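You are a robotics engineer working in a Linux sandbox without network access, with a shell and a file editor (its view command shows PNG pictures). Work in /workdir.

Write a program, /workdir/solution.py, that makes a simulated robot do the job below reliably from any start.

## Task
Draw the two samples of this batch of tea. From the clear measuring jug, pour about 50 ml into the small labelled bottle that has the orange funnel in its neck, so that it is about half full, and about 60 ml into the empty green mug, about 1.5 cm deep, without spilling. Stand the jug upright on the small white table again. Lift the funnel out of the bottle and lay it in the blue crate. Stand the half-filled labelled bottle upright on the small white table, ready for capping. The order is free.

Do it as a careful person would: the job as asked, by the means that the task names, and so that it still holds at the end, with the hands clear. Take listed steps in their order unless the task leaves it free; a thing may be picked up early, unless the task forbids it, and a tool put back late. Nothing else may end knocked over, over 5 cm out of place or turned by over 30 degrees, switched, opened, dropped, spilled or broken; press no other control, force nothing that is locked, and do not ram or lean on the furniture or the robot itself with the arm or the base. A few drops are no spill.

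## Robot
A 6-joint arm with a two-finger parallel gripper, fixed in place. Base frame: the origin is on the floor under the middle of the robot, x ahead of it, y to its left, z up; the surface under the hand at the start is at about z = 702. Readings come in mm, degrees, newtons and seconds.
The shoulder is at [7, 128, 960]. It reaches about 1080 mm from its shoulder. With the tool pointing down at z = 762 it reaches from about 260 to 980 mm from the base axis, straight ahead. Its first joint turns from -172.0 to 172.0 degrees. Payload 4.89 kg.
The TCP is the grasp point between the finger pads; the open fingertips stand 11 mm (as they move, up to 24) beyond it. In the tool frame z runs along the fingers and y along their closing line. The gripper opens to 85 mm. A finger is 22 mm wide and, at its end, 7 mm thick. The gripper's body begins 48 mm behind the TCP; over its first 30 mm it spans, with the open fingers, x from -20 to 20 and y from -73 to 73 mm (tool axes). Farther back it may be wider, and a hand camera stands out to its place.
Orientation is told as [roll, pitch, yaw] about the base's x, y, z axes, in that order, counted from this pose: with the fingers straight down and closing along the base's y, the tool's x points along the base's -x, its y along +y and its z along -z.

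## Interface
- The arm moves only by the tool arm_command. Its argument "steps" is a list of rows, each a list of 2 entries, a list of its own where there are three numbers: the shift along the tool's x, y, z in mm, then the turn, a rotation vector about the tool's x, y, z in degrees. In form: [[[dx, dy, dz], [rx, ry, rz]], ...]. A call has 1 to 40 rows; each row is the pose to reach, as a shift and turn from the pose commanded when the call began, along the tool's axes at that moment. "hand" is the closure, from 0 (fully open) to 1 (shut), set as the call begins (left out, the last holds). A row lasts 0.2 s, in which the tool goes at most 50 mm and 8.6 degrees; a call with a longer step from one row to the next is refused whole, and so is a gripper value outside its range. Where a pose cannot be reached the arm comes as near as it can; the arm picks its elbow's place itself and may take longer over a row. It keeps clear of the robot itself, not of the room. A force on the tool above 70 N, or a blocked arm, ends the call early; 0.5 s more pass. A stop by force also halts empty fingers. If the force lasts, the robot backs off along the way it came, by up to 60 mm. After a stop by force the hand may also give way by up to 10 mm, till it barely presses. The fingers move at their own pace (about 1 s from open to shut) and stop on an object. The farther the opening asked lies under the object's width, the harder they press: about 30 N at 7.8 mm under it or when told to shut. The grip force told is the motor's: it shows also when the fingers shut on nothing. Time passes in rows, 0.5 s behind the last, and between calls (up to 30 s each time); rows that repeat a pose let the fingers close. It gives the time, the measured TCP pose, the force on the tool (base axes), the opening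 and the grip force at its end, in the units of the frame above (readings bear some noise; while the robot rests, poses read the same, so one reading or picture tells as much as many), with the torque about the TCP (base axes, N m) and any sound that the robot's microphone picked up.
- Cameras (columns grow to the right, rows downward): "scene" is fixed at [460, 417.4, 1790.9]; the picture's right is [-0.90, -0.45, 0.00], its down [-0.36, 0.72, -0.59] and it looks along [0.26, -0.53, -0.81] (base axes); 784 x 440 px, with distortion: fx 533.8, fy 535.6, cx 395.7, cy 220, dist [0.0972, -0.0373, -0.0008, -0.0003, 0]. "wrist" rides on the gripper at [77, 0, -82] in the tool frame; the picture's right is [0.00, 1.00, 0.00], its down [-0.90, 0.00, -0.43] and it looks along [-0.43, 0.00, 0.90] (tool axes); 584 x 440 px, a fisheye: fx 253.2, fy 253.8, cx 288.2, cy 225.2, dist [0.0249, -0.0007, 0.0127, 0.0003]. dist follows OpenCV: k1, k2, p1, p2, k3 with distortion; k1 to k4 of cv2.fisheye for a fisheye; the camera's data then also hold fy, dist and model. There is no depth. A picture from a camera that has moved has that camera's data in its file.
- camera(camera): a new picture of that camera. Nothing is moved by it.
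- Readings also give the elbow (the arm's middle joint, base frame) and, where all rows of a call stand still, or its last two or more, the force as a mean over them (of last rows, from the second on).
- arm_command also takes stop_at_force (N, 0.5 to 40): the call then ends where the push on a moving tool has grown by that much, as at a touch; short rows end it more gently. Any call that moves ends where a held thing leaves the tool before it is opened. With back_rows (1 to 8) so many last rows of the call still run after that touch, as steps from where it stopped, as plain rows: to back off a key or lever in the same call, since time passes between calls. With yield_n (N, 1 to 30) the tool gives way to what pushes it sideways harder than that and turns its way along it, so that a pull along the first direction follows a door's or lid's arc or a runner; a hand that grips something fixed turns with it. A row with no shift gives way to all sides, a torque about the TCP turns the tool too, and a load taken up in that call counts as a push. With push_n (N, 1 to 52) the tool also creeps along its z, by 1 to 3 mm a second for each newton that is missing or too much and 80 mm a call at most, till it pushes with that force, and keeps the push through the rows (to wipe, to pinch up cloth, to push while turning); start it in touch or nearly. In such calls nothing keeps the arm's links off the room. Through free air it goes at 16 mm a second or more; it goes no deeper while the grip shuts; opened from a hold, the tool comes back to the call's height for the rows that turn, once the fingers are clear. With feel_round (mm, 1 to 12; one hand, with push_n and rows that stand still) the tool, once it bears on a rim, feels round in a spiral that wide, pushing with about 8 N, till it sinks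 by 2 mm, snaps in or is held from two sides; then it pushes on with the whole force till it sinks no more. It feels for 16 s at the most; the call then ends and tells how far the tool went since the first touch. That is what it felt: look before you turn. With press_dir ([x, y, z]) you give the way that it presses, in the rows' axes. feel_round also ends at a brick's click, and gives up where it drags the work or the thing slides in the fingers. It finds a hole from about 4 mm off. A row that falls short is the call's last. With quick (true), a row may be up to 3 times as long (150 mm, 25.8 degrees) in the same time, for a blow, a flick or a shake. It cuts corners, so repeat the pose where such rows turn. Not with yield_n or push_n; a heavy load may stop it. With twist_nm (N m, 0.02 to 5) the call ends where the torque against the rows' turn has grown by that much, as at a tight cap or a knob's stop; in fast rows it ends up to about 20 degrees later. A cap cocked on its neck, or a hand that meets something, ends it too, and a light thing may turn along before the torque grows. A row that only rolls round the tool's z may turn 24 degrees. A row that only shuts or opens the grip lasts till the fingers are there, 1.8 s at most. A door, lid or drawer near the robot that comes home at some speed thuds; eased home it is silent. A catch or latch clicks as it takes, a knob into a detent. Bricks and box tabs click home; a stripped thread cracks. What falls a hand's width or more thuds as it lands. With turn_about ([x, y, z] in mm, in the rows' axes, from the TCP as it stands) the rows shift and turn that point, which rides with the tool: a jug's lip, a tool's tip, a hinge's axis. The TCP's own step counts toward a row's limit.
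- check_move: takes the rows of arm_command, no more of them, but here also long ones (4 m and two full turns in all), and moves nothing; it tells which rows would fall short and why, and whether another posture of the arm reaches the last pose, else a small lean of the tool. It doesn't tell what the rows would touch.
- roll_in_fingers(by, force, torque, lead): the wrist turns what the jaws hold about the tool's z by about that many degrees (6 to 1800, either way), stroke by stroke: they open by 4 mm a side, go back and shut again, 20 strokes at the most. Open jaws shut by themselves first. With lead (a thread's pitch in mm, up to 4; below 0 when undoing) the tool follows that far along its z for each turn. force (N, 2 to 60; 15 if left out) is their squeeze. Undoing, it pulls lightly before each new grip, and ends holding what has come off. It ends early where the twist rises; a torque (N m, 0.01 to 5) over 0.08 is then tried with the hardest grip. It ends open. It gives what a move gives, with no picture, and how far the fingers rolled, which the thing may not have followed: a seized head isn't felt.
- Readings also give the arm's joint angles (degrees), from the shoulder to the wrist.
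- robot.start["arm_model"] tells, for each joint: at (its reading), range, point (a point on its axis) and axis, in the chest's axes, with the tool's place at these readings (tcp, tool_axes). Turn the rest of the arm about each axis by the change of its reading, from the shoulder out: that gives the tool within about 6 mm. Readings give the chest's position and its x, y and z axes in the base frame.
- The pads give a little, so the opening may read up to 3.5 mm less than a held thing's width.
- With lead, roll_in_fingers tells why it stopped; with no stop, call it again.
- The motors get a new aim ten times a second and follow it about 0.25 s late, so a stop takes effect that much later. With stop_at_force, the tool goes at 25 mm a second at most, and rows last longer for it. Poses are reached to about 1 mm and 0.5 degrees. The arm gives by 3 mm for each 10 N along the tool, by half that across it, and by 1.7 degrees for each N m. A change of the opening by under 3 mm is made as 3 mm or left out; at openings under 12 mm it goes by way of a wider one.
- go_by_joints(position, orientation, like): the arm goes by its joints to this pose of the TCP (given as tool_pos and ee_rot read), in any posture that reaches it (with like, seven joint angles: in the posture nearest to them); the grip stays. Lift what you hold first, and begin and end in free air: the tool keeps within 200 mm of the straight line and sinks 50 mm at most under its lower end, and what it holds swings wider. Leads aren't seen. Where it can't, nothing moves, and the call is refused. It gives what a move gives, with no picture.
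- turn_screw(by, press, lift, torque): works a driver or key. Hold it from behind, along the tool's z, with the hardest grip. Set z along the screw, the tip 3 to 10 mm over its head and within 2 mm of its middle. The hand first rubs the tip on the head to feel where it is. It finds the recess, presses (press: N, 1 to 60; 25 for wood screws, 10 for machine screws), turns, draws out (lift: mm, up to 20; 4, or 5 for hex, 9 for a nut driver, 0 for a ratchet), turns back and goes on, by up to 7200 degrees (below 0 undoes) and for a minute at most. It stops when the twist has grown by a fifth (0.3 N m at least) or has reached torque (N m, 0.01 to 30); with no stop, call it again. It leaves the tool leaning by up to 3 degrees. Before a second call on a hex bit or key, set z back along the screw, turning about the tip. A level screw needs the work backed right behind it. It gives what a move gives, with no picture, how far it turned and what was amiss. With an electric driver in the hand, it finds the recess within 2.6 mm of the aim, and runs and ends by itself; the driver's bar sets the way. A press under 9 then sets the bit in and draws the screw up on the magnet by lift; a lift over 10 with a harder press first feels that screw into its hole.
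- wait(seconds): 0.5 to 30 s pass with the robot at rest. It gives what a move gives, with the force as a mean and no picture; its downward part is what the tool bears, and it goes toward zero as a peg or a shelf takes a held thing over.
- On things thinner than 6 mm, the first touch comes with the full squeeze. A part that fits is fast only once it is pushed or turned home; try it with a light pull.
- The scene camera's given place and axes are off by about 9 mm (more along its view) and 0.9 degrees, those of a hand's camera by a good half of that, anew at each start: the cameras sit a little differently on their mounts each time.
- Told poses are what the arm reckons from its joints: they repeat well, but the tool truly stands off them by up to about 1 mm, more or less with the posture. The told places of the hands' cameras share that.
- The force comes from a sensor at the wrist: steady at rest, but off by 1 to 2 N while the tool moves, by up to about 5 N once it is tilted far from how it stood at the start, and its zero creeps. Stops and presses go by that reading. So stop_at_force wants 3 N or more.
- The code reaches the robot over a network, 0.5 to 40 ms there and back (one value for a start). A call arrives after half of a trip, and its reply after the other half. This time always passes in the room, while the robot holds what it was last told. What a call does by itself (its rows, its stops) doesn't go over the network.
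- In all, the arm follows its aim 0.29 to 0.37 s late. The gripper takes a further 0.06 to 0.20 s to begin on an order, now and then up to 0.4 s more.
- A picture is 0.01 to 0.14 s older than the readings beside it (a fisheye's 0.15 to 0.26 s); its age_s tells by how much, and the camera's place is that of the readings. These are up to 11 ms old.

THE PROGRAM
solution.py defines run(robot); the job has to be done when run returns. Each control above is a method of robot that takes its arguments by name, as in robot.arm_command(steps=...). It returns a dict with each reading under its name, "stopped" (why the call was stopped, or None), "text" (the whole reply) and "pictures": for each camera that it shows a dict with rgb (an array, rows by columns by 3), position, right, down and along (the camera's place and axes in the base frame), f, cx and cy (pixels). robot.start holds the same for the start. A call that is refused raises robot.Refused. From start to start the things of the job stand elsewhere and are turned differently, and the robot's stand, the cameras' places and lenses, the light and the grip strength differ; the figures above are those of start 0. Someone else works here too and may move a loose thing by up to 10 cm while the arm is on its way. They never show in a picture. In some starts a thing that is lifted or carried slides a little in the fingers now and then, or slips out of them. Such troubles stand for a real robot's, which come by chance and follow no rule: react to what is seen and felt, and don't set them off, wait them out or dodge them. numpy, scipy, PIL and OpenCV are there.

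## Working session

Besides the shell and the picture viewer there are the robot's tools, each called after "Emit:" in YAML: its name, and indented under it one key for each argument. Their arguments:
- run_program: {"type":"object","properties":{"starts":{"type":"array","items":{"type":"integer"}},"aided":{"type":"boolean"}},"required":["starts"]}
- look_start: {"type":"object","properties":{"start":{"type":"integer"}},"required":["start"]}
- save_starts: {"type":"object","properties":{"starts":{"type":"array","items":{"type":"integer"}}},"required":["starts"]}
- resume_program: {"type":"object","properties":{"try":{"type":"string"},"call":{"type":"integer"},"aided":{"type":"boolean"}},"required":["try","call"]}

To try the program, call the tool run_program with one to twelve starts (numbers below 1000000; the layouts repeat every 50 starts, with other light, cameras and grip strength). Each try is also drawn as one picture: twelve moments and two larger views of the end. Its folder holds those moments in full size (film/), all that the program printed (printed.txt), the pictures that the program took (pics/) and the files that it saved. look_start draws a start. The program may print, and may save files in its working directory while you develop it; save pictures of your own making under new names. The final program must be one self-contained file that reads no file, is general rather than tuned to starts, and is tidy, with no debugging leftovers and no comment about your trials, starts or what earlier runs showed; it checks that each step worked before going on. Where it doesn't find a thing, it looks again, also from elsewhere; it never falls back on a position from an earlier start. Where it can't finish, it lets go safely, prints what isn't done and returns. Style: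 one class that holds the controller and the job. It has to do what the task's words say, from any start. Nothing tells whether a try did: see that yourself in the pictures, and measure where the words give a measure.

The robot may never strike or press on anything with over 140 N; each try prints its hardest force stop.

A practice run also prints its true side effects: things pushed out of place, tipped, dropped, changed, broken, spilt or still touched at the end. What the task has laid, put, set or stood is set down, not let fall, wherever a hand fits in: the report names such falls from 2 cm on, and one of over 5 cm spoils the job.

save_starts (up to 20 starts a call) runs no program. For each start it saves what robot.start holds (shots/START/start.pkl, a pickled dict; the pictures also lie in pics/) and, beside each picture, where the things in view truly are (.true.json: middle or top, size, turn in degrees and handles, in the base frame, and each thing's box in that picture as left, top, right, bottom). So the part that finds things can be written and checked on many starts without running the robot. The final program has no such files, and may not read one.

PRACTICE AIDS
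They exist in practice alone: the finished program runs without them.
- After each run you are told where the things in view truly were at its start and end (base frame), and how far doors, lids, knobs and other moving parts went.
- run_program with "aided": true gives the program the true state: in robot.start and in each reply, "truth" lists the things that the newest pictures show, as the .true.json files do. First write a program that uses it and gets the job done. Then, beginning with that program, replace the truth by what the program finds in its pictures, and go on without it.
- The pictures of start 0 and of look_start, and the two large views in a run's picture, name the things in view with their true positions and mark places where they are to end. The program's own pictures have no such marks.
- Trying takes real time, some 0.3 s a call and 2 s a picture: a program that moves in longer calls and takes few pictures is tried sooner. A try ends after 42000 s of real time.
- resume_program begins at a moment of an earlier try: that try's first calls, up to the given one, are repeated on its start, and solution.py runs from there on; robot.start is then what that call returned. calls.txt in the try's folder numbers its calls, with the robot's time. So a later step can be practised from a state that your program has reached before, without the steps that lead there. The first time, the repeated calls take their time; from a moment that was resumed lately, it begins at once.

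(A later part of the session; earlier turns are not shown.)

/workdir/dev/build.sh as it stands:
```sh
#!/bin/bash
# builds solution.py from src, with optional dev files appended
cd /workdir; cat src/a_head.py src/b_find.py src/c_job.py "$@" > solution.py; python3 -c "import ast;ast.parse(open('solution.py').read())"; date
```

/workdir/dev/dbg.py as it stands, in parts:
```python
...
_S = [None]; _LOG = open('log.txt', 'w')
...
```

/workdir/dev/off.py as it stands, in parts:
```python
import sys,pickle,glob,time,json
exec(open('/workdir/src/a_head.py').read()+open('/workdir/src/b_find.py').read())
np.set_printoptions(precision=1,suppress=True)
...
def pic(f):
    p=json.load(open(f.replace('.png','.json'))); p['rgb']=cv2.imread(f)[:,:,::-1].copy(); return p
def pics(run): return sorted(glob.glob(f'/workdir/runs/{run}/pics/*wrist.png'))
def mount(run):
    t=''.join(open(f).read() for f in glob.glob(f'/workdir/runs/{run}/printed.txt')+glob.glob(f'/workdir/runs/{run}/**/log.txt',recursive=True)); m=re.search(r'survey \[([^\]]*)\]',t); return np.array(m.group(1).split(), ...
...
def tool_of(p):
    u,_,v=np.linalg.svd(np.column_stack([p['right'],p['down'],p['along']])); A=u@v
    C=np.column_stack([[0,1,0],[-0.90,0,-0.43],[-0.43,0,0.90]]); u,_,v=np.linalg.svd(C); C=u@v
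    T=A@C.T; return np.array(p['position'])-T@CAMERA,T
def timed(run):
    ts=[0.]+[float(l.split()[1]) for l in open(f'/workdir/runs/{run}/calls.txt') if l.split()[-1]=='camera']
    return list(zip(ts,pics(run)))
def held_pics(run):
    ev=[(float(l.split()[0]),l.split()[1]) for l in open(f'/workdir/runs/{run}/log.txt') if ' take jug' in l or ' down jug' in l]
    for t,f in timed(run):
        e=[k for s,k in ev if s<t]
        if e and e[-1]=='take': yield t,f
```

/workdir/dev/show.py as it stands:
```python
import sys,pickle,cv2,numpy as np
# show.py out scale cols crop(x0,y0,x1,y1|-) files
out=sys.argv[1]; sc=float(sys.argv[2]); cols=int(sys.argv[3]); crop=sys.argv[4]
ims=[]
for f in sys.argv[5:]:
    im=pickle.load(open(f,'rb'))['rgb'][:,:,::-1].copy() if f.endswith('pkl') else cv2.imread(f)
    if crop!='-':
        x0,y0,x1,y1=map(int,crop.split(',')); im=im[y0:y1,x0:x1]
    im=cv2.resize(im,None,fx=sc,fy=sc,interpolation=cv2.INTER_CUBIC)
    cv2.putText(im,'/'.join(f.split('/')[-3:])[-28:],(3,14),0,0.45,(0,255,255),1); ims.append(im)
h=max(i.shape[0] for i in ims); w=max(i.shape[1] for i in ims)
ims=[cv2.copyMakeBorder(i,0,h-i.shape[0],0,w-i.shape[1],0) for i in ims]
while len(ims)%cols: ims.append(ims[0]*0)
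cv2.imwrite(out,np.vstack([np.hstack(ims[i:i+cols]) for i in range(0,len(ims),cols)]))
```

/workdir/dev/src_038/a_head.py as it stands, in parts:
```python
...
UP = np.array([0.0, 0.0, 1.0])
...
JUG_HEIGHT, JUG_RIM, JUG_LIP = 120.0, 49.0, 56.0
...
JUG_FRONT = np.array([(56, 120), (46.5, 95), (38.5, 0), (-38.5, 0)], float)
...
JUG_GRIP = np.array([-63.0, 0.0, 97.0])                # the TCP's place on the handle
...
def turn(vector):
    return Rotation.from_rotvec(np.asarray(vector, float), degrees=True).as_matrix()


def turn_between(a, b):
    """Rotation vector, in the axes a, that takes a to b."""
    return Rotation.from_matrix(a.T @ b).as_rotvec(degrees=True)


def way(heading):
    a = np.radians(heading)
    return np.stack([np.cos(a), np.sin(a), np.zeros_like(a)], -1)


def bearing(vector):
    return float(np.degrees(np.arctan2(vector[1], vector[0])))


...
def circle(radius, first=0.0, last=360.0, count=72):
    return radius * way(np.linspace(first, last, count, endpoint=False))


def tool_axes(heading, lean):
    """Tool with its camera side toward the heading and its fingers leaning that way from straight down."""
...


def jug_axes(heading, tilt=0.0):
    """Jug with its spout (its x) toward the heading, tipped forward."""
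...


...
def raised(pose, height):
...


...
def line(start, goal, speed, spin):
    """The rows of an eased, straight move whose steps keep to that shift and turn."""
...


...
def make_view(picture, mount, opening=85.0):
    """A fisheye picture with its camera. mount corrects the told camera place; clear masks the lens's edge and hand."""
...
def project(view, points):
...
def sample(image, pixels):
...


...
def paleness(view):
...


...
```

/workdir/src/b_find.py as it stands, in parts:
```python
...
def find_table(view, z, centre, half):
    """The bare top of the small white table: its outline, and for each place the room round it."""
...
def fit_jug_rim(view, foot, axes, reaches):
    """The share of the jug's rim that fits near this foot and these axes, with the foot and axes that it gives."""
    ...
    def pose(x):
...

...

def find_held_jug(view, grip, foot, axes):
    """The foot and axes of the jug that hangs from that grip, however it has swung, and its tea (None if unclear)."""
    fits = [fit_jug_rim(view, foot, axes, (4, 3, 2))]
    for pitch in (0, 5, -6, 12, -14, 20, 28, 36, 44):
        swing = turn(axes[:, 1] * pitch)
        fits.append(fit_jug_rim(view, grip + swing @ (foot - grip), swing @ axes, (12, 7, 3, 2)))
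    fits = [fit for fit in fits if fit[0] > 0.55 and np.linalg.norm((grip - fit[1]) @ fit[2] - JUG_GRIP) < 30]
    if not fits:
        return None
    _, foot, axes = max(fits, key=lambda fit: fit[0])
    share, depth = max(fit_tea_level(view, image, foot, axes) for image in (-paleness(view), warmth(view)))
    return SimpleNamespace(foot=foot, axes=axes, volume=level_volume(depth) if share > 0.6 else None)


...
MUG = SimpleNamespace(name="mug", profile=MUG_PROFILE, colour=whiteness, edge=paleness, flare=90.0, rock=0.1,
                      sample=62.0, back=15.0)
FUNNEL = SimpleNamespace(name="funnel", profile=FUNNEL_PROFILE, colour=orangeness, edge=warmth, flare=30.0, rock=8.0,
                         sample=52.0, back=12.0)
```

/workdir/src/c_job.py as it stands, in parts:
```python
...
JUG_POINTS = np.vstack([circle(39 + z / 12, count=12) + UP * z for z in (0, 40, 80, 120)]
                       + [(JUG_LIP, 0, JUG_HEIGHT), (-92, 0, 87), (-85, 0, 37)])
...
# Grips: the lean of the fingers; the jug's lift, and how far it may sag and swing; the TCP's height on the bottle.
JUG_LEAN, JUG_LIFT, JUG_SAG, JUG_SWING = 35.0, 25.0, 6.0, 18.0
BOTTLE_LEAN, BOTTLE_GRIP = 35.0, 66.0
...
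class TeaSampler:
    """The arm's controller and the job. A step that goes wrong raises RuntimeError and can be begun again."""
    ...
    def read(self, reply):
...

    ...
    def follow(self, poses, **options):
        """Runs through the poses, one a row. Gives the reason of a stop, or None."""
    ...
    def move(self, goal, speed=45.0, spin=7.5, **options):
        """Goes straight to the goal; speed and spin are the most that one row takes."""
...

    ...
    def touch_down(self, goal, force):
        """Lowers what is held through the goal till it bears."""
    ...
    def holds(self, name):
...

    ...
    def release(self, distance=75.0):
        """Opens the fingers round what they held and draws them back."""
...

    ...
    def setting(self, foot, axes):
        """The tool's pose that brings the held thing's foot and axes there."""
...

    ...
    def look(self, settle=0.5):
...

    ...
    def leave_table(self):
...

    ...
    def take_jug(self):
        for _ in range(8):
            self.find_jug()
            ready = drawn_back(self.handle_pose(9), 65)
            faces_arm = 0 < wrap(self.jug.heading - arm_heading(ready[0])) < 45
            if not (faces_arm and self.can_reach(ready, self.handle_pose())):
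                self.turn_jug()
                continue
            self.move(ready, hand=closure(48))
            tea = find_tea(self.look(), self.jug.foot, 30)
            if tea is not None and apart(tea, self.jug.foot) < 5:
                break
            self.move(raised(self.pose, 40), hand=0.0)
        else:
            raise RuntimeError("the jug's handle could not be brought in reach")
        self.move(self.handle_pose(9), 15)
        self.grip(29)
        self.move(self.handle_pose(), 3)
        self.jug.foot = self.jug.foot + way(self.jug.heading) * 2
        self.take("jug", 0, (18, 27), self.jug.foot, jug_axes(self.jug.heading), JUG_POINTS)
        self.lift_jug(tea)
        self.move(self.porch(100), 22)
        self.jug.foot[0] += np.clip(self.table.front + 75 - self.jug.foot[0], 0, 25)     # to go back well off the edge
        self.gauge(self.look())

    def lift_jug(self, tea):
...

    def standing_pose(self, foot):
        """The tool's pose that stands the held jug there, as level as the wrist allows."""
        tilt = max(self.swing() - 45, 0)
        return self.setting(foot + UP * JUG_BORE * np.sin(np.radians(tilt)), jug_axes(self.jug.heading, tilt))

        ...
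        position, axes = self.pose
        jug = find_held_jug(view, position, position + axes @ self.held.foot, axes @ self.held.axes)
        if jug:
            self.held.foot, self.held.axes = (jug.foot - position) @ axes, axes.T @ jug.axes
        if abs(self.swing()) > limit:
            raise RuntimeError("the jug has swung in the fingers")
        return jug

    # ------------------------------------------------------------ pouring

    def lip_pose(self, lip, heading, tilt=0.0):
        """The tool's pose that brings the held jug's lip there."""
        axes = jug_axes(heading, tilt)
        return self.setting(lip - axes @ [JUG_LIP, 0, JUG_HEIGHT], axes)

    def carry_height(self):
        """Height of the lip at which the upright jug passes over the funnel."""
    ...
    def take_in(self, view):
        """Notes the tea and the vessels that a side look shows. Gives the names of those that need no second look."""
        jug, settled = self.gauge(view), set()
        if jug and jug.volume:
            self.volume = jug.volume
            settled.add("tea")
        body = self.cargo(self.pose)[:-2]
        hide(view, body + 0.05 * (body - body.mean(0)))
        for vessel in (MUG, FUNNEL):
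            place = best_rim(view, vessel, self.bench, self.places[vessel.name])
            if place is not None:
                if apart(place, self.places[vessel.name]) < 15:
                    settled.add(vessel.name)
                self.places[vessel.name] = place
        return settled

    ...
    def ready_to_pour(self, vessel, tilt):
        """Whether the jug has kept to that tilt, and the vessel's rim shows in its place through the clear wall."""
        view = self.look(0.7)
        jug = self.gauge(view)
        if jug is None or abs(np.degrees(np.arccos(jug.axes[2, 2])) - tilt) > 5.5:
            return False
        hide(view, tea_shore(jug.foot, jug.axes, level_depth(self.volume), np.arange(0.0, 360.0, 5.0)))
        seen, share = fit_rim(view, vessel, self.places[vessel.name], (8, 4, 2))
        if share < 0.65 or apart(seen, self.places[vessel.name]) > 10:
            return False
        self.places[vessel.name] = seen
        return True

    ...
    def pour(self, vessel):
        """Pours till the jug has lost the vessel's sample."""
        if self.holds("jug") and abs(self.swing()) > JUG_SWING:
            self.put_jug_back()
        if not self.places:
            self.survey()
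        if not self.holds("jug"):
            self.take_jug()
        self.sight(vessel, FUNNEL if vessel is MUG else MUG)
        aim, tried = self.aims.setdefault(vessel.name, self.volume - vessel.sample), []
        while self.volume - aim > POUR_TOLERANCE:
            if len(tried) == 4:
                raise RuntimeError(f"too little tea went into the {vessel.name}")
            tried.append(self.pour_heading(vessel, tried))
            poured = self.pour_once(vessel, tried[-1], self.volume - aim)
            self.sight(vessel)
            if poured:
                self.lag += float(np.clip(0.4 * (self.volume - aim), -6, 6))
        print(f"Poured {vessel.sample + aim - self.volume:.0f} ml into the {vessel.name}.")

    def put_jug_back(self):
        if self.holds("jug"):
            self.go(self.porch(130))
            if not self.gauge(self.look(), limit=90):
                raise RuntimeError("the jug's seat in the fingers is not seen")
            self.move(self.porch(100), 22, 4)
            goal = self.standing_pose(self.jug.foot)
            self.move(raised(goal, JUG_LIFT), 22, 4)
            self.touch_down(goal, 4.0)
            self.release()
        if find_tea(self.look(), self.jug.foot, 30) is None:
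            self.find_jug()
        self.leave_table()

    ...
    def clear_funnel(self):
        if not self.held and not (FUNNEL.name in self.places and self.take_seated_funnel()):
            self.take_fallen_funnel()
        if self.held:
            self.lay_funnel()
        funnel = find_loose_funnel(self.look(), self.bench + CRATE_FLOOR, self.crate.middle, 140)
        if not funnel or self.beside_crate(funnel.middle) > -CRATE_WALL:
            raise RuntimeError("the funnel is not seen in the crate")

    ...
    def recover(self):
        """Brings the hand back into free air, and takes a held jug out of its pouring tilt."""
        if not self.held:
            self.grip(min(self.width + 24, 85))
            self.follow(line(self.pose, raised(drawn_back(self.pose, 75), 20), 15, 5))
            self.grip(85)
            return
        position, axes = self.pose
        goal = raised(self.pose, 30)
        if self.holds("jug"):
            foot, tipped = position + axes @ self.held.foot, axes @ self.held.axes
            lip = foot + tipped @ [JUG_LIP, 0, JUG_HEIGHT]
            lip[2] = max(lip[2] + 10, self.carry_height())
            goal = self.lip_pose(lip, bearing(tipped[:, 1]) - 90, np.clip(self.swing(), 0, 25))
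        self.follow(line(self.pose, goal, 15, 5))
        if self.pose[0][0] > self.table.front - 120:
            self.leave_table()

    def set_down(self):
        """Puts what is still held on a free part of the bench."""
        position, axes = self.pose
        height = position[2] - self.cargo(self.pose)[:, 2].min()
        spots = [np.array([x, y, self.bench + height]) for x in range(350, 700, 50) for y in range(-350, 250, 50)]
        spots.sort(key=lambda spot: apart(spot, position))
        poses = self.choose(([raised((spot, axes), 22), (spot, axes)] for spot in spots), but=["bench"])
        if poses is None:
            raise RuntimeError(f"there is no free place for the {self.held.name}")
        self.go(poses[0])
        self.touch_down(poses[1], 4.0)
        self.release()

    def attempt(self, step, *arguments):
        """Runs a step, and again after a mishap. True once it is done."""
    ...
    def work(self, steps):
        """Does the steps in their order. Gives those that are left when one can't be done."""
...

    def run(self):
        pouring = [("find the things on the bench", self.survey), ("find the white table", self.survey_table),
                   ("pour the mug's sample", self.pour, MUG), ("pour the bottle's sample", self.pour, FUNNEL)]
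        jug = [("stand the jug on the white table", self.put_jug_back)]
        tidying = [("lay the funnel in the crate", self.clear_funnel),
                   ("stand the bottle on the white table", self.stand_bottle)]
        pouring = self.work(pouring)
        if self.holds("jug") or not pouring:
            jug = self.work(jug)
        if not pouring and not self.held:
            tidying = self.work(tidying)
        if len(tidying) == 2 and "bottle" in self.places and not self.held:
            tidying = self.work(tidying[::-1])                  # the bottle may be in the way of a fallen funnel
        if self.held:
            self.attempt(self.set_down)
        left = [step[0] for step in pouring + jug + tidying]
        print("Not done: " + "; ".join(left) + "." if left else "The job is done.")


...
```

```bash
cd /workdir && cp -r src dev/src_039 && python3 - <<'E'
import re
p='src/b_find.py'; s=open(p).read()
a=s.index('def find_held_jug'); b=s.index('    if not fits:\n        return None\n    _, foot, axes')
s=s[:a]+'''def likely_seats(view, grip, foot, axes):
    """For each swing of the held jug, the slide at which its rim stands out most, as (foot, axes), best first."""
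    image, aside = paleness(view), ((grip - foot) @ axes)[1]
    seats = np.stack(np.meshgrid(np.arange(-100, -50, 2), aside, np.arange(76, 132, 2)), -1).reshape(-1, 1, 3)
    found = []
    for swing in range(-24, 56, 2):
        swung = axes @ turn([0, swing, 0])
        rims = (circle(JUG_RIM + gap, 32, 328, 40) + UP * JUG_HEIGHT for gap in (-1, 2))
        inside, outside = (sample(image, project(view, grip + (rim - seats) @ swung.T)) for rim in rims)
        contrast = np.tanh((inside - outside) / 25).mean(1)
        found.append((contrast.max(), grip - swung @ seats[contrast.argmax(), 0], swung))
    return [seat[1:] for seat in sorted(found, key=lambda seat: -seat[0])]


def find_held_jug(view, grip, foot, axes):
    """The foot and axes of the jug that hangs from that grip, however it has slid, and its tea (None if unclear)."""
    fits = [fit_jug_rim(view, foot, axes, reaches) for reaches in ((4, 3, 2), (12, 7, 3, 2))]
    fits += [fit_jug_rim(view, *seat, (5, 3, 2)) for seat in likely_seats(view, grip, foot, axes)[:5]]
    fits = [fit for fit in fits if fit[0] > 0.55 and np.linalg.norm((grip - fit[1]) @ fit[2] - JUG_GRIP) < 50]
'''+s[b:]
open(p,'w').write(s)

p='src/c_job.py'; s=open(p).read()
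def rep(a,b):
    global s
    assert s.count(a)==1,(a,s.count(a)); s=s.replace(a,b)
rep('JUG_SAG, JUG_SWING = 35.0, 25.0, 6.0, 18.0','JUG_SAG, JUG_SWING = 35.0, 25.0, 8.0, 18.0')
rep('''to go back well off the edge
        self.gauge(self.look())
''','''to go back well off the edge
        self.check_seat(self.look())
''')
a=s.index('    def standing_pose'); b=s.index('    # ------------------------------------------------------------ pouring')
s=s[:a]+'''    def standing_pose(self, tilt):
        """The tool's pose that stands the held jug in its place, on the front edge of its foot if it is tilted."""
        edge, axes = np.array([JUG_FRONT[2, 0], 0, 0]), jug_axes(self.jug.heading, tilt)
        return self.setting(self.jug.foot + (jug_axes(self.jug.heading) - axes) @ edge, axes)

    def porch(self, gap):
        """The held jug so far off the table's front, a little higher than its top."""
        position, axes = self.standing_pose(self.least_tilt())
        back = (self.jug.foot[0] - self.table.front + gap) / way(self.jug.heading)[0]
        return position - way(self.jug.heading) * back + UP * JUG_LIFT, axes

    def swing(self):
        """How far the jug has tipped forward in the fingers since it was gripped."""
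        return turn_between(tool_axes(0, JUG_LEAN).T, self.held.axes)[1]

    def least_tilt(self):
        """The part of the jug's swing that the wrist is not to make up for."""
        return max(self.swing() - JUG_SWING - 2, 0.0)

    def has_slid(self):
        sag = -(self.held.foot @ self.held.axes)[2] - JUG_GRIP[2]
        return sag > JUG_SAG or abs(self.swing()) > JUG_SWING

    def gauge(self, view):
        """Takes from the picture how the jug sits in the hand. Gives the jug as seen, or None."""
        position, axes = self.pose
        jug = find_held_jug(view, position, position + axes @ self.held.foot, axes @ self.held.axes)
        if jug:
            self.held.foot, self.held.axes = (jug.foot - position) @ axes, axes.T @ jug.axes
        return jug

    def check_seat(self, view):
        """Gauges the jug and makes sure that it still sits well enough to be carried on."""
        jug = self.gauge(view)
        if self.has_slid():
            raise RuntimeError("the jug has slid in the fingers")
        return jug

'''+s[b:]
rep('jug, settled = self.gauge(view), set()','jug, settled = self.check_seat(view), set()')
rep('''        jug = self.gauge(view)
        if jug is None or abs(np.deg''','''        jug = self.check_seat(view)
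        if jug is None or abs(np.deg''')
rep('if self.holds("jug") and abs(self.swing()) > JUG_SWING:','if self.holds("jug") and self.has_slid():')
rep('''            if not self.gauge(self.look(), limit=90):''','''            if not self.gauge(self.look()):''')
rep('''            goal = self.standing_pose(self.jug.foot)
            self.move(raised(goal, JUG_LIFT), 22, 4)
            self.touch_down(goal, 4.0)
            self.release()
''','''            goal = self.standing_pose(self.least_tilt())
            self.move(raised(goal, JUG_LIFT), 22, 4)
            self.touch_down(goal, 4.0)
            self.level_jug()
            self.release()
''')
rep('''    def put_jug_back(self):
''','''    def level_jug(self):
        """Lets a jug that has come down on the edge of its foot turn in the fingers till it stands flat."""
        arc = [self.standing_pose(tilt)[0] for tilt in np.arange(self.least_tilt(), 0, -1.5)]
        if len(arc) > 1:
            self.follow([(self.pose[0] + place - arc[0], self.pose[1]) for place in arc[1:]], stop_at_force=15)

    def put_jug_back(self):
''')
rep('''            goal = self.lip_pose(lip, bearing(tipped[:, 1]) - 90, np.clip(self.swing(), 0, 25))
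        self.follow(line(self.pose, goal, 15, 5))
        if self.pose[0][0] > self.table.front - 120:
            self.leave_table()
''','''            goal = self.lip_pose(lip, bearing(tipped[:, 1]) - 90, self.least_tilt())
        self.follow(line(self.pose, goal, 15, 5))
        if self.pose[0][0] > self.table.front - 120:
            self.leave_table()
        if self.holds("jug"):
            self.gauge(self.look())
''')
rep('''        """Puts what is still held on a free part of the bench."""
''','''        """Puts what is still held on a free part of the bench."""
        if not self.held:
            return
''')
rep('''        if self.held:
            self.attempt(self.set_down)
''','''        self.attempt(self.set_down)
''')
open(p,'w').write(s)
E
cat > dev/t_held.py <<'E'
from off import *
import importlib.util
old={}; exec(open('/workdir/dev/src_039/a_head.py').read()+open('/workdir/dev/src_039/b_find.py').read(),old)
for run in sys.argv[1:]:
    m=mount(run); H=None
    for t,f in held_pics(run):
        p=pic(f); v=make_view(p,m,22.4); pos,T=tool_of(p)
        if H is None: A=tool_axes(0,35).T; H=(-A@JUG_GRIP,A)
        t0=time.process_time(); j=find_held_jug(v,pos,pos+T@H[0],T@H[1]); t1=time.process_time(); o=old['find_held_jug'](v,pos,pos+T@H[0],T@H[1]); t2=time.process_time()
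        d=lambda j:'None' if j is None else '%s %5.1f %s'%((pos-j.foot)@j.axes,turn_between(tool_axes(0,35).T,T.T@j.axes)[1],j.volume and round(float(j.volume),1))
        print(run,t,d(j),'| old',d(o),'%.2f %.2f'%(t1-t0,t2-t1))
        if j: H=((j.foot-pos)@T,T.T@j.axes)
E
cd dev; ls ../runs | tail -5; python3 t_held.py 039_start5021 039_start5025 039_start1276 039_start1072; grep -c "held None" ../runs/0[23]*/log.txt | grep -v ":0"; cat x_res28.py; grep -n camera ../runs/039_start5021/calls.txt | sed -n 9,24p
```

```text
038_start5036
039_start1072
039_start1276
039_start5021
039_start5025
039_start5021 40.6 [-64.4   0.8  93.9]   0.8 372.7 | old [-64.4   0.8  93.9]   0.8 372.7 0.50 0.42
039_start5021 45.3 [-81.4   0.7 122.4]  -1.2 365.8 | old None 0.50 0.41
039_start5021 53.1 [-81.9   0.8 121.7]   0.5 368.9 | old None 0.44 0.33
039_start5021 61.2 [-81.9   0.8 121.5]   0.9 369.5 | old None 0.43 0.31
039_start5021 65.8 [-81.9   0.8 121.2]   1.3 368.6 | old None 0.42 0.31
039_start5021 70.9 [-82.    0.8 121.3]   1.7 369.6 | old None 0.47 0.32
039_start5021 75.6 [-82.    0.8 121.3]   1.9 369.1 | old None 0.47 0.29
039_start5021 83.1 [-82.4   0.9 121.4]   2.5 368.3 | old None 0.45 0.31
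039_start5021 87.8 [-82.4   0.9 121. ]   3.1 368.6 | old None 0.46 0.34
039_start5021 93.9 [-82.8   0.9 120.3]   3.8 369.6 | old None 0.45 0.34
039_start5021 100.9 [-82.9   0.8 120.5]   4.1 371.2 | old None 0.45 0.34
039_start5021 105.7 [-83.2   1.1 119.7]   4.9 373.0 | old None 0.42 0.34
039_start5021 114.4 [-85.6   1.3 112.1]  31.5 355.8 | old [-85.6   1.2 112.1]  31.5 355.8 0.51 0.45
039_start5021 126.2 [-82.7   1.4 102.8]  57.7 358.9 | old [-82.6   1.4 102.8]  57.7 358.9 0.43 0.46
039_start5021 141.4 None | old [-82.4   0.8  98.8]  73.8 None 0.48 0.48
039_start5021 152.0 None | old [-89.    3.7  98.2]  80.4 None 0.47 0.48
039_start5021 161.0 [-78.3   0.9  97.5]  79.6 None | old None 0.50 0.41
039_start5021 170.2 [-77.7   0.6  97.3]  79.7 None | old [-77.7   0.6  97.3]  79.7 None 0.53 0.49
039_start5021 178.8 [-78.9   0.5  97.5]  79.6 None | old [-78.7   0.5  97.5]  79.7 None 0.49 0.48
039_start5021 188.0 [-79.1   1.   97.4]  79.8 None | old [-88.8   4.   97.5]  81.0 None 0.47 0.45
039_start5021 196.5 [-77.9   0.9  97.2]  79.9 None | old [-77.9   0.9  97.2]  79.9 None 0.50 0.45
039_start5021 205.7 [-78.5   0.9  97.3]  79.9 None | old [-87.8   4.   97.4]  81.1 None 0.48 0.47
039_start5025 95.3 [-64.7   0.4  95.4]   1.1 372.6 | old [-64.7   0.3  95.5]   1.1 372.6 0.51 0.39
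039_start5025 99.5 [-64.7   0.3  97.1]  -0.2 371.8 | old [-64.7   0.3  97.1]  -0.2 371.8 0.45 0.44
039_start5025 104.9 [-64.8   0.3  97.1]  -0.2 368.9 | old [-64.8   0.4  97.1]  -0.2 368.9 0.46 0.42
039_start5025 109.6 [-64.7   0.3  96.7]   0.1 368.7 | old [-64.7   0.3  96.7]   0.1 368.7 0.44 0.40
039_start5025 114.5 [-64.8   0.4  97. ]  -0.0 368.5 | old [-64.8   0.4  97. ]  -0.0 368.5 0.44 0.44
039_start5025 123.9 [-64.7   0.3  96.7]   0.2 355.1 | old [-64.7   0.3  96.7]   0.2 355.1 0.48 0.36
039_start5025 138.5 [-64.8   0.3  96.7]   0.2 306.6 | old [-64.8   0.3  96.7]   0.2 306.6 0.46 0.43
039_start5025 143.5 [-64.7   0.4  96.6]   0.3 306.5 | old [-64.7   0.4  96.6]   0.3 306.5 0.47 0.42
039_start5025 152.1 [-64.7   0.4  97.2]  -0.1 292.8 | old [-64.7   0.4  97.2]  -0.1 292.8 0.46 0.40
039_start5025 166.7 [-64.7   0.3  97. ]  -0.0 252.6 | old [-64.7   0.3  97. ]  -0.0 252.6 0.44 0.43
039_start5025 175.2 [-65.3   0.3  98. ]   2.1 253.1 | old [-65.3   0.3  98. ]   2.1 253.1 0.49 0.38
039_start5025 188.3 [-67.1   0.3 100.8]   9.9 253.1 | old [-66.9   0.3 100.2]  10.4 255.8 0.49 0.46
039_start1276 44.4 [-64.2   0.8  94.1]   0.7 372.4 | old [-64.2   0.8  94.1]   0.7 372.4 0.48 0.46
039_start1276 49.0 [-64.8   0.7  96.3]   2.6 371.8 | old [-64.8   0.7  96.3]   2.6 371.8 0.47 0.45
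039_start1276 53.8 [-65.8   0.7  97.7]   7.0 369.5 | old [-65.8   0.7  97.7]   7.0 369.5 0.51 0.41
039_start1276 59.5 [-65.9   0.8  97.7]   7.0 368.5 | old [-65.9   0.8  97.7]   7.0 368.5 0.47 0.43
039_start1276 68.7 [-65.9   0.8  97.9]   6.9 354.7 | old [-65.9   0.8  97.9]   6.9 354.7 0.48 0.42
039_start1276 82.8 [-66.    0.8  98. ]   6.9 304.6 | old [-66.    0.8  98. ]   6.9 304.6 0.45 0.39
039_start1276 88.6 [-67.    0.6  98.3]  11.8 305.4 | old [-67.    0.6  98.3]  11.8 305.4 0.48 0.42
039_start1276 93.9 [-67.2   0.6  98.5]  11.9 304.9 | old [-67.2   0.6  98.5]  11.9 304.9 0.44 0.41
039_start1276 106.3 [-66.8   0.7  98.8]  11.6 None | old [-66.8   0.7  98.8]  11.6 None 0.46 0.42
039_start1276 120.7 [-67.    0.7  98.3]  12.0 257.1 | old [-67.    0.7  98.3]  12.0 257.1 0.47 0.41
039_start1276 126.3 [-66.8   0.7  98.4]  14.5 258.5 | old [-66.8   0.7  98.4]  14.5 258.4 0.49 0.44
039_start1072 39.1 [-64.9   0.7  95.9]   0.6 372.3 | old [-64.9   0.7  95.9]   0.6 372.3 0.47 0.44
039_start1072 43.7 [-64.9   0.7  96.7]  -0.1 371.7 | old [-64.9   0.7  96.7]  -0.1 371.7 0.47 0.43
039_start1072 50.2 [-65.    0.7  96.8]  -0.3 368.2 | old [-65.    0.7  96.8]  -0.3 368.2 0.47 0.39
039_start1072 54.9 [-65.    0.7  96.8]  -0.3 368.2 | old [-65.    0.7  96.8]  -0.3 368.2 0.47 0.43
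039_start1072 61.4 [-65.1   0.8  97.2]  -0.5 368.1 | old [-65.1   0.8  97.2]  -0.5 368.1 0.42 0.44
039_start1072 69.4 [-65.1   0.7  96.5]   0.0 353.3 | old [-65.1   0.7  96.5]   0.0 353.3 0.48 0.43
039_start1072 84.5 [-65.1   0.7  96.8]  -0.3 306.9 | old [-65.1   0.7  96.8]  -0.3 306.9 0.47 0.37
039_start1072 89.9 [-65.1   0.6  97. ]  -0.4 306.8 | old [-65.1   0.6  97. ]  -0.4 306.8 0.47 0.44
039_start1072 96.1 [-65.1   0.6  96.9]  -0.3 306.6 | old [-65.1   0.6  96.9]  -0.3 306.6 0.41 0.42
039_start1072 108.7 [-64.9   0.7  96.8]  -0.2 288.9 | old [-64.9   0.7  96.8]  -0.2 288.9 0.47 0.42
039_start1072 123.0 [-65.1   0.7  96.8]  -0.2 252.0 | old [-65.1   0.7  96.8]  -0.2 252.0 0.49 0.43
039_start1072 128.8 [-64.9   0.7  96.7]  -0.0 254.2 | old [-64.9   0.7  96.7]  -0.0 254.2 0.44 0.43
../runs/036_start30/log.txt:1
../runs/039_start5021/log.txt:11

def run(robot):
    s = TeaSampler(robot); _S[0] = s
    m = [l for l in ["-2.4 -5.5  2.4 -0.1  0.   1. "]]
    s.mount = np.array(m[0].split(), float)
    s.places = {'mug': np.array([566., 180, 797]), 'bottle': np.array([570., -50, 853])}
    s.crate = SimpleNamespace(middle=np.array([598., -301, 787]), heading=44.)
    s.table = SimpleNamespace(front=810.)
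    s.recover(); s.survey_table()
    t = [("lay", s.clear_funnel), ("stand", s.stand_bottle)]
    t = s.work(t)
    if len(t) == 2: t = s.work(t[::-1])
    print('left', [x[0] for x in t])
31:31 40.6 s camera
34:34 45.3 s camera
38:38 53.1 s camera
42:42 61.2 s camera
46:46 65.8 s camera
50:50 70.9 s camera
55:55 75.6 s camera
60:60 83.1 s camera
64:64 87.8 s camera
68:68 93.9 s camera
72:72 100.9 s camera
76:76 105.7 s camera
80:80 114.4 s camera
85:85 126.2 s camera
93:93 141.4 s camera
101:101 152.0 s camera
```

```bash
cd /workdir && cd dev && python3 - <<'E'
from off import *
run='039_start5021'; m=mount(run)
t=find_table(make_view(pic(f'/workdir/runs/{run}/pics/013_wrist.png'),m),949,np.array([940.,-50]),np.array([240.,440]))
open('x_res5021.py','w').write(f'''

def run(robot):
    s = TeaSampler(robot); _S[0] = s
    s.mount = np.array({m.tolist()})
    s.places = {{'mug': np.array([450.4, -56.1, 797]), 'funnel': np.array([620.7, -51.3, 853])}}
    s.crate = SimpleNamespace(middle=np.array([465., -310, 787]), heading=162.)
    s.table = SimpleNamespace(front={float(t.front)}, outline=np.array({t.outline.round().tolist()}))
    s.jug = SimpleNamespace(foot=np.array([973.9, 132.1, 949.]), heading=10.2)
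    A = tool_axes(0, 35).T
    s.held = SimpleNamespace(name="jug", width=22.4, points=JUG_POINTS, foot=-A @ JUG_GRIP, axes=A)
    s.gauge(s.look())
    s.recover()
    if s.reply['clock'] > 100:
        s.work([('back', s.put_jug_back), ('take', s.take_jug), ('back', s.put_jug_back)])
    else:
        print(s.work([("m", s.pour, MUG), ("b", s.pour, FUNNEL), ("j", s.put_jug_back), ("f", s.clear_funnel), ("s", s.stand_bottle)]))
''')
print(t.front)
E
cd .. && dev/build.sh dev/dbg.py dev/x_res5021.py
```

```text
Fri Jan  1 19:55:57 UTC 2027Traceback (most recent call last):
  File "<stdin>", line 11, in <module>
AttributeError: 'NoneType' object has no attribute 'front'
```

Emit:
resume_program:
  try: "039_start5021"
  call: 80

```text
start 5021: the program crashed; ended at 333 s after 130 calls; force stops 0; side effects: jug tipped; spilled 348 ml or g; jug was dropped, not set down; funnel was dragged, not carried; something was spilt; picture: runs/040_start5021/film.png
truly, at the start (base frame, mm): measuring jug middle [957.0, 131.0, 1009.0], turned 10.0 degrees; labelled sample bottle middle [620.0, -50.0, 756.0], turned -90.0 degrees; tasting mug middle [452.0, -37.0, 749.0], turned 84.0 degrees; white lap table top [1015.0, -50.0, 949.0], turned -90.0 degrees; small orange funnel middle [620.0, -50.0, 815.0], turned -90.0 degrees; crate top [462.0, -313.0, 714.0], turned -19.0 degrees
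truly, at the end (base frame, mm): measuring jug middle [515.0, 267.0, 739.0], turned -106.0 degrees; labelled sample bottle middle [662.0, 7.0, 722.0], turned -35.0 degrees; tasting mug middle [452.0, -37.0, 749.0], turned 84.0 degrees; white lap table top [1015.0, -50.0, 949.0], turned -90.0 degrees; small orange funnel middle [699.0, 61.0, 728.0], turned -53.0 degrees; crate top [462.0, -313.0, 714.0], turned -19.0 degrees
Trouble: the mug, the funnel and the crate were not all found.
Trouble: the mug, the funnel and the crate were not all found.
Trouble: the mug, the funnel and the crate were not all found.
Trouble: the mug, the funnel and the crate were not all found.
Trouble: the mug, the funnel and the crate were not all found.
Not done: find the things on the bench; find the white table; pour the mug's sample; pour the bottle's sample; stand the jug on the white table; lay the funnel in the crate; stand the bottle on the white table.
Traceback (most recent call last):
  File "solution.py", line 1437, in run
    TeaSampler(robot).run()
    ~~~~~~~~~~~~~~~~~~~~~^^
  File "solution.py", line 1449, in g
    r = f(self, *a, **k); after(self, r, *a); return r
                          ~~~~~^^^^^^^^^^^^^
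  File "solution.py", line 1487, in _fin
    if not s.held: s.go(camera_pose((450, -100, 1420), 20, 15)); s.look()
                   ~~~~^^^^^^^^^^^^^^^^^^^^^^^^^^^^^^^^^^^^^^^^
  File "solution.py", line 746, in go
    corners = self.route(goal)
  File "solution.py", line 737, in route
    needed = min(self.room_for(ends), 30) - 2
                 ~~~~~~~~~~~~~^^^^^^
  File "solution.py", line 822, in room_for
    beside, before = self.beside_crate(points), self.table.front - 5 - flat[:, 0]
                     ~~~~~~~~~~~~~~~~~^^^^^^^^
  File "solution.py", line 816, in beside_crate
    return (np.abs((points - self.crate.middle) @ turn([0, 0, self.crate.heading]))[..., :2] - CRATE_HALF).max(-1)
                             ^^^^^^^^^^^^^^^^^
AttributeError: 'NoneType' object has no attribute 'middle'
```

```bash
cd /workdir/dev && rm -f x_res5021.py && python3 - <<'E'
from off import *
run='039_start5021'; m=mount(run)
print([(t,f[-13:]) for t,f in timed(run)][:9])
t=find_table(make_view(pic(f'/workdir/runs/{run}/pics/017_wrist.png'),m),949,np.array([940.,-50]),np.array([240.,440]))
txt=f'''

def run(robot):
    s = TeaSampler(robot); _S[0] = s
    s.mount = np.array({m.tolist()})
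    s.places = {{'mug': np.array([450.4, -56.1, 797]), 'funnel': np.array([620.7, -51.3, 853])}}
    s.crate = SimpleNamespace(middle=np.array([465., -310, 787]), heading=162.)
    s.table = SimpleNamespace(front={float(t.front)}, outline=np.array({t.outline.round().tolist()}))
    s.jug = SimpleNamespace(foot=np.array([973.9, 132.1, 949.]), heading=10.2)
    A = tool_axes(0, 35).T
    s.held = SimpleNamespace(name="jug", width=22.4, points=JUG_POINTS, foot=-A @ JUG_GRIP, axes=A)
    s.gauge(s.look())
    s.recover()
    if s.reply['clock'] > 100:
        s.work([('back', s.put_jug_back), ('take', s.take_jug), ('back', s.put_jug_back)])
    else:
        print(s.work([("m", s.pour, MUG), ("b", s.pour, FUNNEL), ("j", s.put_jug_back), ("f", s.clear_funnel), ("s", s.stand_bottle)]))
'''
open('x_res5021.py','w').write(txt)
print(t.front)
E
cd .. && dev/build.sh dev/dbg.py dev/x_res5021.py; tail -18 solution.py | cut -c1-200
```

```text
[(0.0, '000_wrist.png'), (1.1, '002_wrist.png'), (5.3, '006_wrist.png'), (9.8, '009_wrist.png'), (14.1, '013_wrist.png'), (20.5, '017_wrist.png'), (23.8, '020_wrist.png'), (26.3, '024_wrist.png'), (29.1, '028_wrist.png')]
858.0
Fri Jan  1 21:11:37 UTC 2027
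_wrapf('find_tea', lambda r, c, *a: note('  tea', inspect.stack()[2].function, r))


def run(robot):
    s = TeaSampler(robot); _S[0] = s
    s.mount = np.array([6.7, -1.1, 2.7, -0.6, -0.2, -0.3])
    s.places = {'mug': np.array([450.4, -56.1, 797]), 'funnel': np.array([620.7, -51.3, 853])}
    s.crate = SimpleNamespace(middle=np.array([465., -310, 787]), heading=162.)
    s.table = SimpleNamespace(front=858.0, outline=np.array([[1150.0, -270.0], [1072.0, -4.0], [1054.0, 22.0], [926.0, 188.0], [900.0, 188.0], [890.0, 186.0], [878.0, 180.0], [872.0, 174.0], [868.0, 1
    s.jug = SimpleNamespace(foot=np.array([973.9, 132.1, 949.]), heading=10.2)
    A = tool_axes(0, 35).T
    s.held = SimpleNamespace(name="jug", width=22.4, points=JUG_POINTS, foot=-A @ JUG_GRIP, axes=A)
    s.gauge(s.look())
    s.recover()
    if s.reply['clock'] > 100:
        s.work([('back', s.put_jug_back), ('take', s.take_jug), ('back', s.put_jug_back)])
    else:
        print(s.work([("m", s.pour, MUG), ("b", s.pour, FUNNEL), ("j", s.put_jug_back), ("f", s.clear_funnel), ("s", s.stand_bottle)]))
```

Emit:
resume_program:
  try: "039_start5021"
  call: 80

```text
start 5021: the program ran to its end; ended at 268 s after 100 calls; force stops 0; side effects: funnel was dragged, not carried; something was spilt; picture: runs/041_start5021/film.png
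truly, at the start (base frame, mm): measuring jug middle [957.0, 131.0, 1009.0], turned 10.0 degrees; labelled sample bottle middle [620.0, -50.0, 756.0], turned -90.0 degrees; tasting mug middle [452.0, -37.0, 749.0], turned 84.0 degrees; white lap table top [1015.0, -50.0, 949.0], turned -90.0 degrees; small orange funnel middle [620.0, -50.0, 815.0], turned -90.0 degrees; crate top [462.0, -313.0, 714.0], turned -19.0 degrees
truly, at the end (base frame, mm): measuring jug middle [963.0, 127.0, 1009.0], turned 14.0 degrees; labelled sample bottle middle [662.0, 7.0, 722.0], turned -35.0 degrees; tasting mug middle [452.0, -37.0, 749.0], turned 84.0 degrees; white lap table top [1015.0, -50.0, 949.0], turned -90.0 degrees; small orange funnel middle [699.0, 61.0, 728.0], turned -53.0 degrees; crate top [462.0, -313.0, 714.0], turned -19.0 degrees; open tea bottle middle [942.0, 45.0, 1003.0], turned -20.0 degrees; open tea bottle middle [940.0, -55.0, 1003.0], turned 50.0 degrees; open tea bottle middle [1024.0, 42.0, 1003.0], turned -90.0 degrees; white screw cap middle [1075.0, 75.0, 1053.0], turned -90.0 degrees; white screw cap middle [1076.0, 21.0, 1053.0], turned -43.0 degrees; small tea bottle middle [1075.0, 75.0, 1003.0], turned -90.0 degrees; white lap table middle [1006.0, -51.0, 932.0], turned -90.0 degrees; small tea bottle middle [1076.0, 21.0, 1003.0], turned -43.0 degrees; white screw cap middle [1084.0, -26.0, 1053.0], turned 4.0 degrees; white screw cap middle [1075.0, -69.0, 1053.0], turned 51.0 degrees
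Trouble: the jug slid in the fingers as it was lifted.
Trouble: the jug slid in the fingers as it was lifted.
```

```bash
cd /workdir; cat runs/041_start5021/log.txt | cut -c1-200
```

```text
115.4   held [ 14.   -0.5 -61.1] [ 0.2 31.6 -0. ] 356.2
115.4 recover [749.2  12.  982.7] 22.8 None
120.1   held [  2.    1.3 -22.9] [ 1.1 17.3 -0.2] None
128.9   held [ 1.6 -1.3 -6.3] [-0.5  5.5  0. ] None
139.3 down jug [967.5 131.4] -3.6 w 22.8
149.8   tea put_jug_back [ 977.6  130.1 1023.8]
154.8   tea find_jug [ 975.1  129.5 1027.6]
157.3   tea find_jug [ 975.1  129.1 1027. ]
157.3 jug [975.1 129.1 949. ] 11.2
160.0   tea take_jug [ 978.6  129.4 1022.5]
167.9 take jug 22.4 27.9
171.2   tea lift_jug None
180.0   off [ 2.2 -0.4 -3.3] 1.4 None ['move', 'release', 'lift_jug']
183.3 recover [ 870.   108.7 1107.3] 85.2 None
190.8   tea find_jug [ 975.   128.7 1026.7]
193.3   tea find_jug [ 974.9  128.5 1026.6]
193.3 jug [974.9 128.5 949. ] 13.3
196.1   tea take_jug [ 977.8  128.5 1022.8]
203.9 take jug 22.4 28.1
207.2   tea lift_jug None
217.6 recover [ 871.3  104.8 1109.3] 84.8 None
225.1   tea find_jug [ 976.2  128.9 1027. ]
227.5   tea find_jug [ 976.2  128.8 1026.9]
227.5 jug [976.2 128.8 949. ] 14.1
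230.3   tea take_jug [ 979.2  129.  1023. ]
238.3 take jug 22.8 27.2
241.6   tea lift_jug [ 978.   127.5 1050.5]
249.0   held [ 2.4  0.1 -5.4] [0.2 3.5 0. ] 368.8
258.6 down jug [914.1 113.6] 1.7 w 22.4
266.0   tea put_jug_back [ 981.2  128.7 1022.4]
```

```bash
cd /workdir/dev; python3 - <<'E'
from off import *
import subprocess
fs=pics('041_start5021'); print([f[-13:] for f in fs]); 
ts=[float(l.split()[1]) for l in open('/workdir/runs/041_start5021/calls.txt') if l.split()[-1]=='camera']; print(ts)
E
cd ..; ls runs/041_start5021/pics/*wrist.png | wc -l
```

```text
['100_wrist.png', '102_wrist.png', '106_wrist.png', '110_wrist.png', '121_wrist.png', '125_wrist.png', '129_wrist.png', '133_wrist.png', '141_wrist.png', '154_wrist.png', '157_wrist.png', '162_wrist.png', '170_wrist.png', '181_wrist.png', '184_wrist.png', '189_wrist.png', '197_wrist.png', '200_wrist.png', '203_wrist.png', '212_wrist.png']
[1.1, 5.3, 9.8, 14.1, 20.5, 23.8, 26.3, 29.1, 40.6, 45.3, 53.1, 61.2, 65.8, 70.9, 75.6, 83.1, 87.8, 93.9, 100.9, 105.7, 114.4, 115.4, 120.1, 128.9, 149.9, 154.8, 157.3, 160.0, 171.2, 190.8, 193.3, 196.1, 207.2, 225.1, 227.5, 230.3, 241.6, 246.4, 249.0, 266.0]
20
```

View /workdir/runs/041_start5021/film.png

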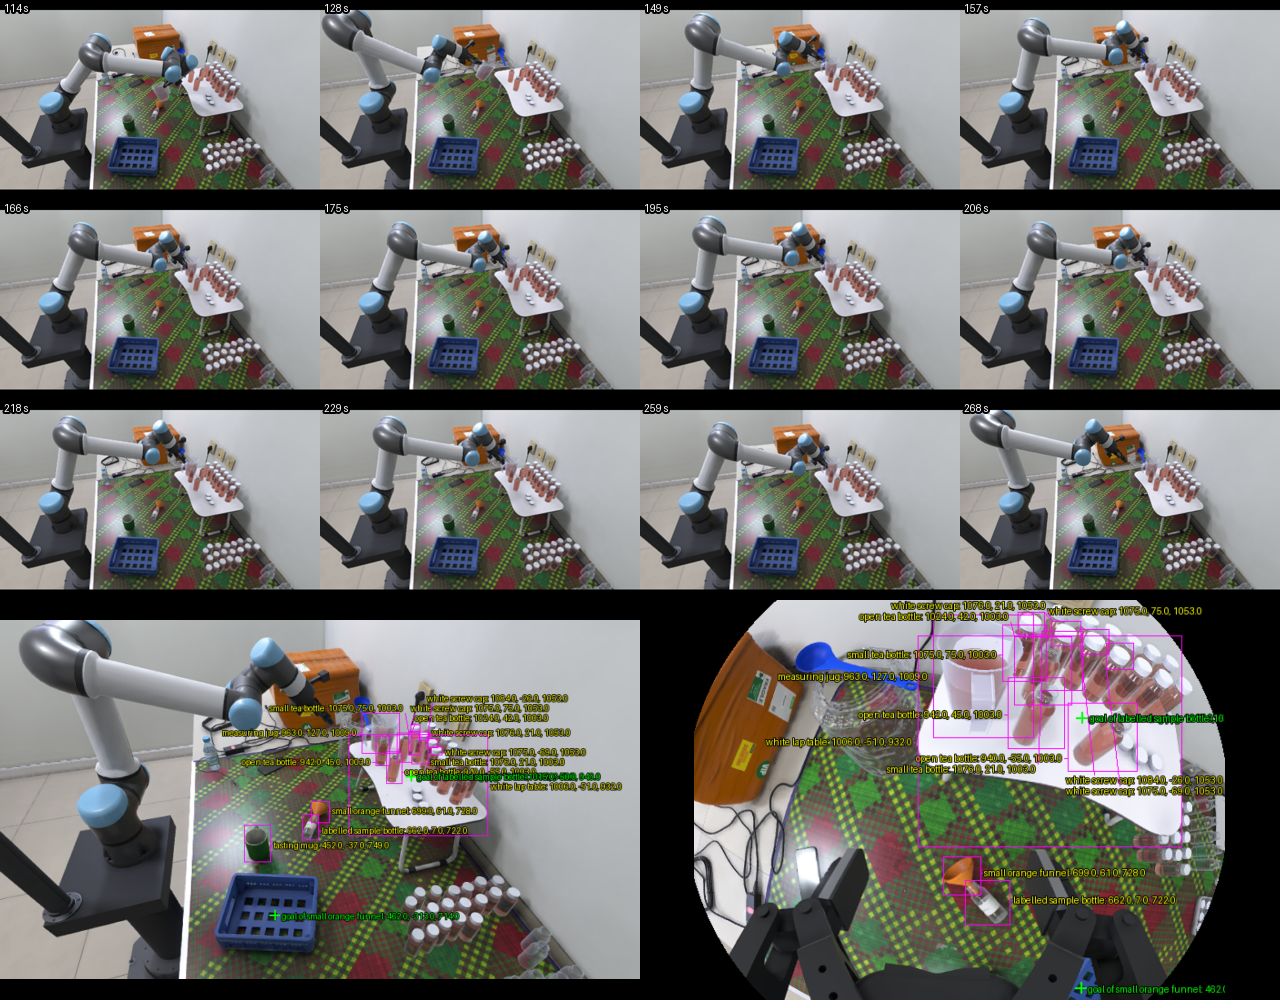

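```bash
cd /workdir; python3 dev/show.py /tmp/a.png 1.5 4 130,10,450,370 runs/039_start5021/pics/037_wrist.png runs/041_start5021/pics/{141,170,197}_wrist.png  runs/041_start5021/pics/{106,110,121,133}_wrist.png
```

```text
(no output)
```

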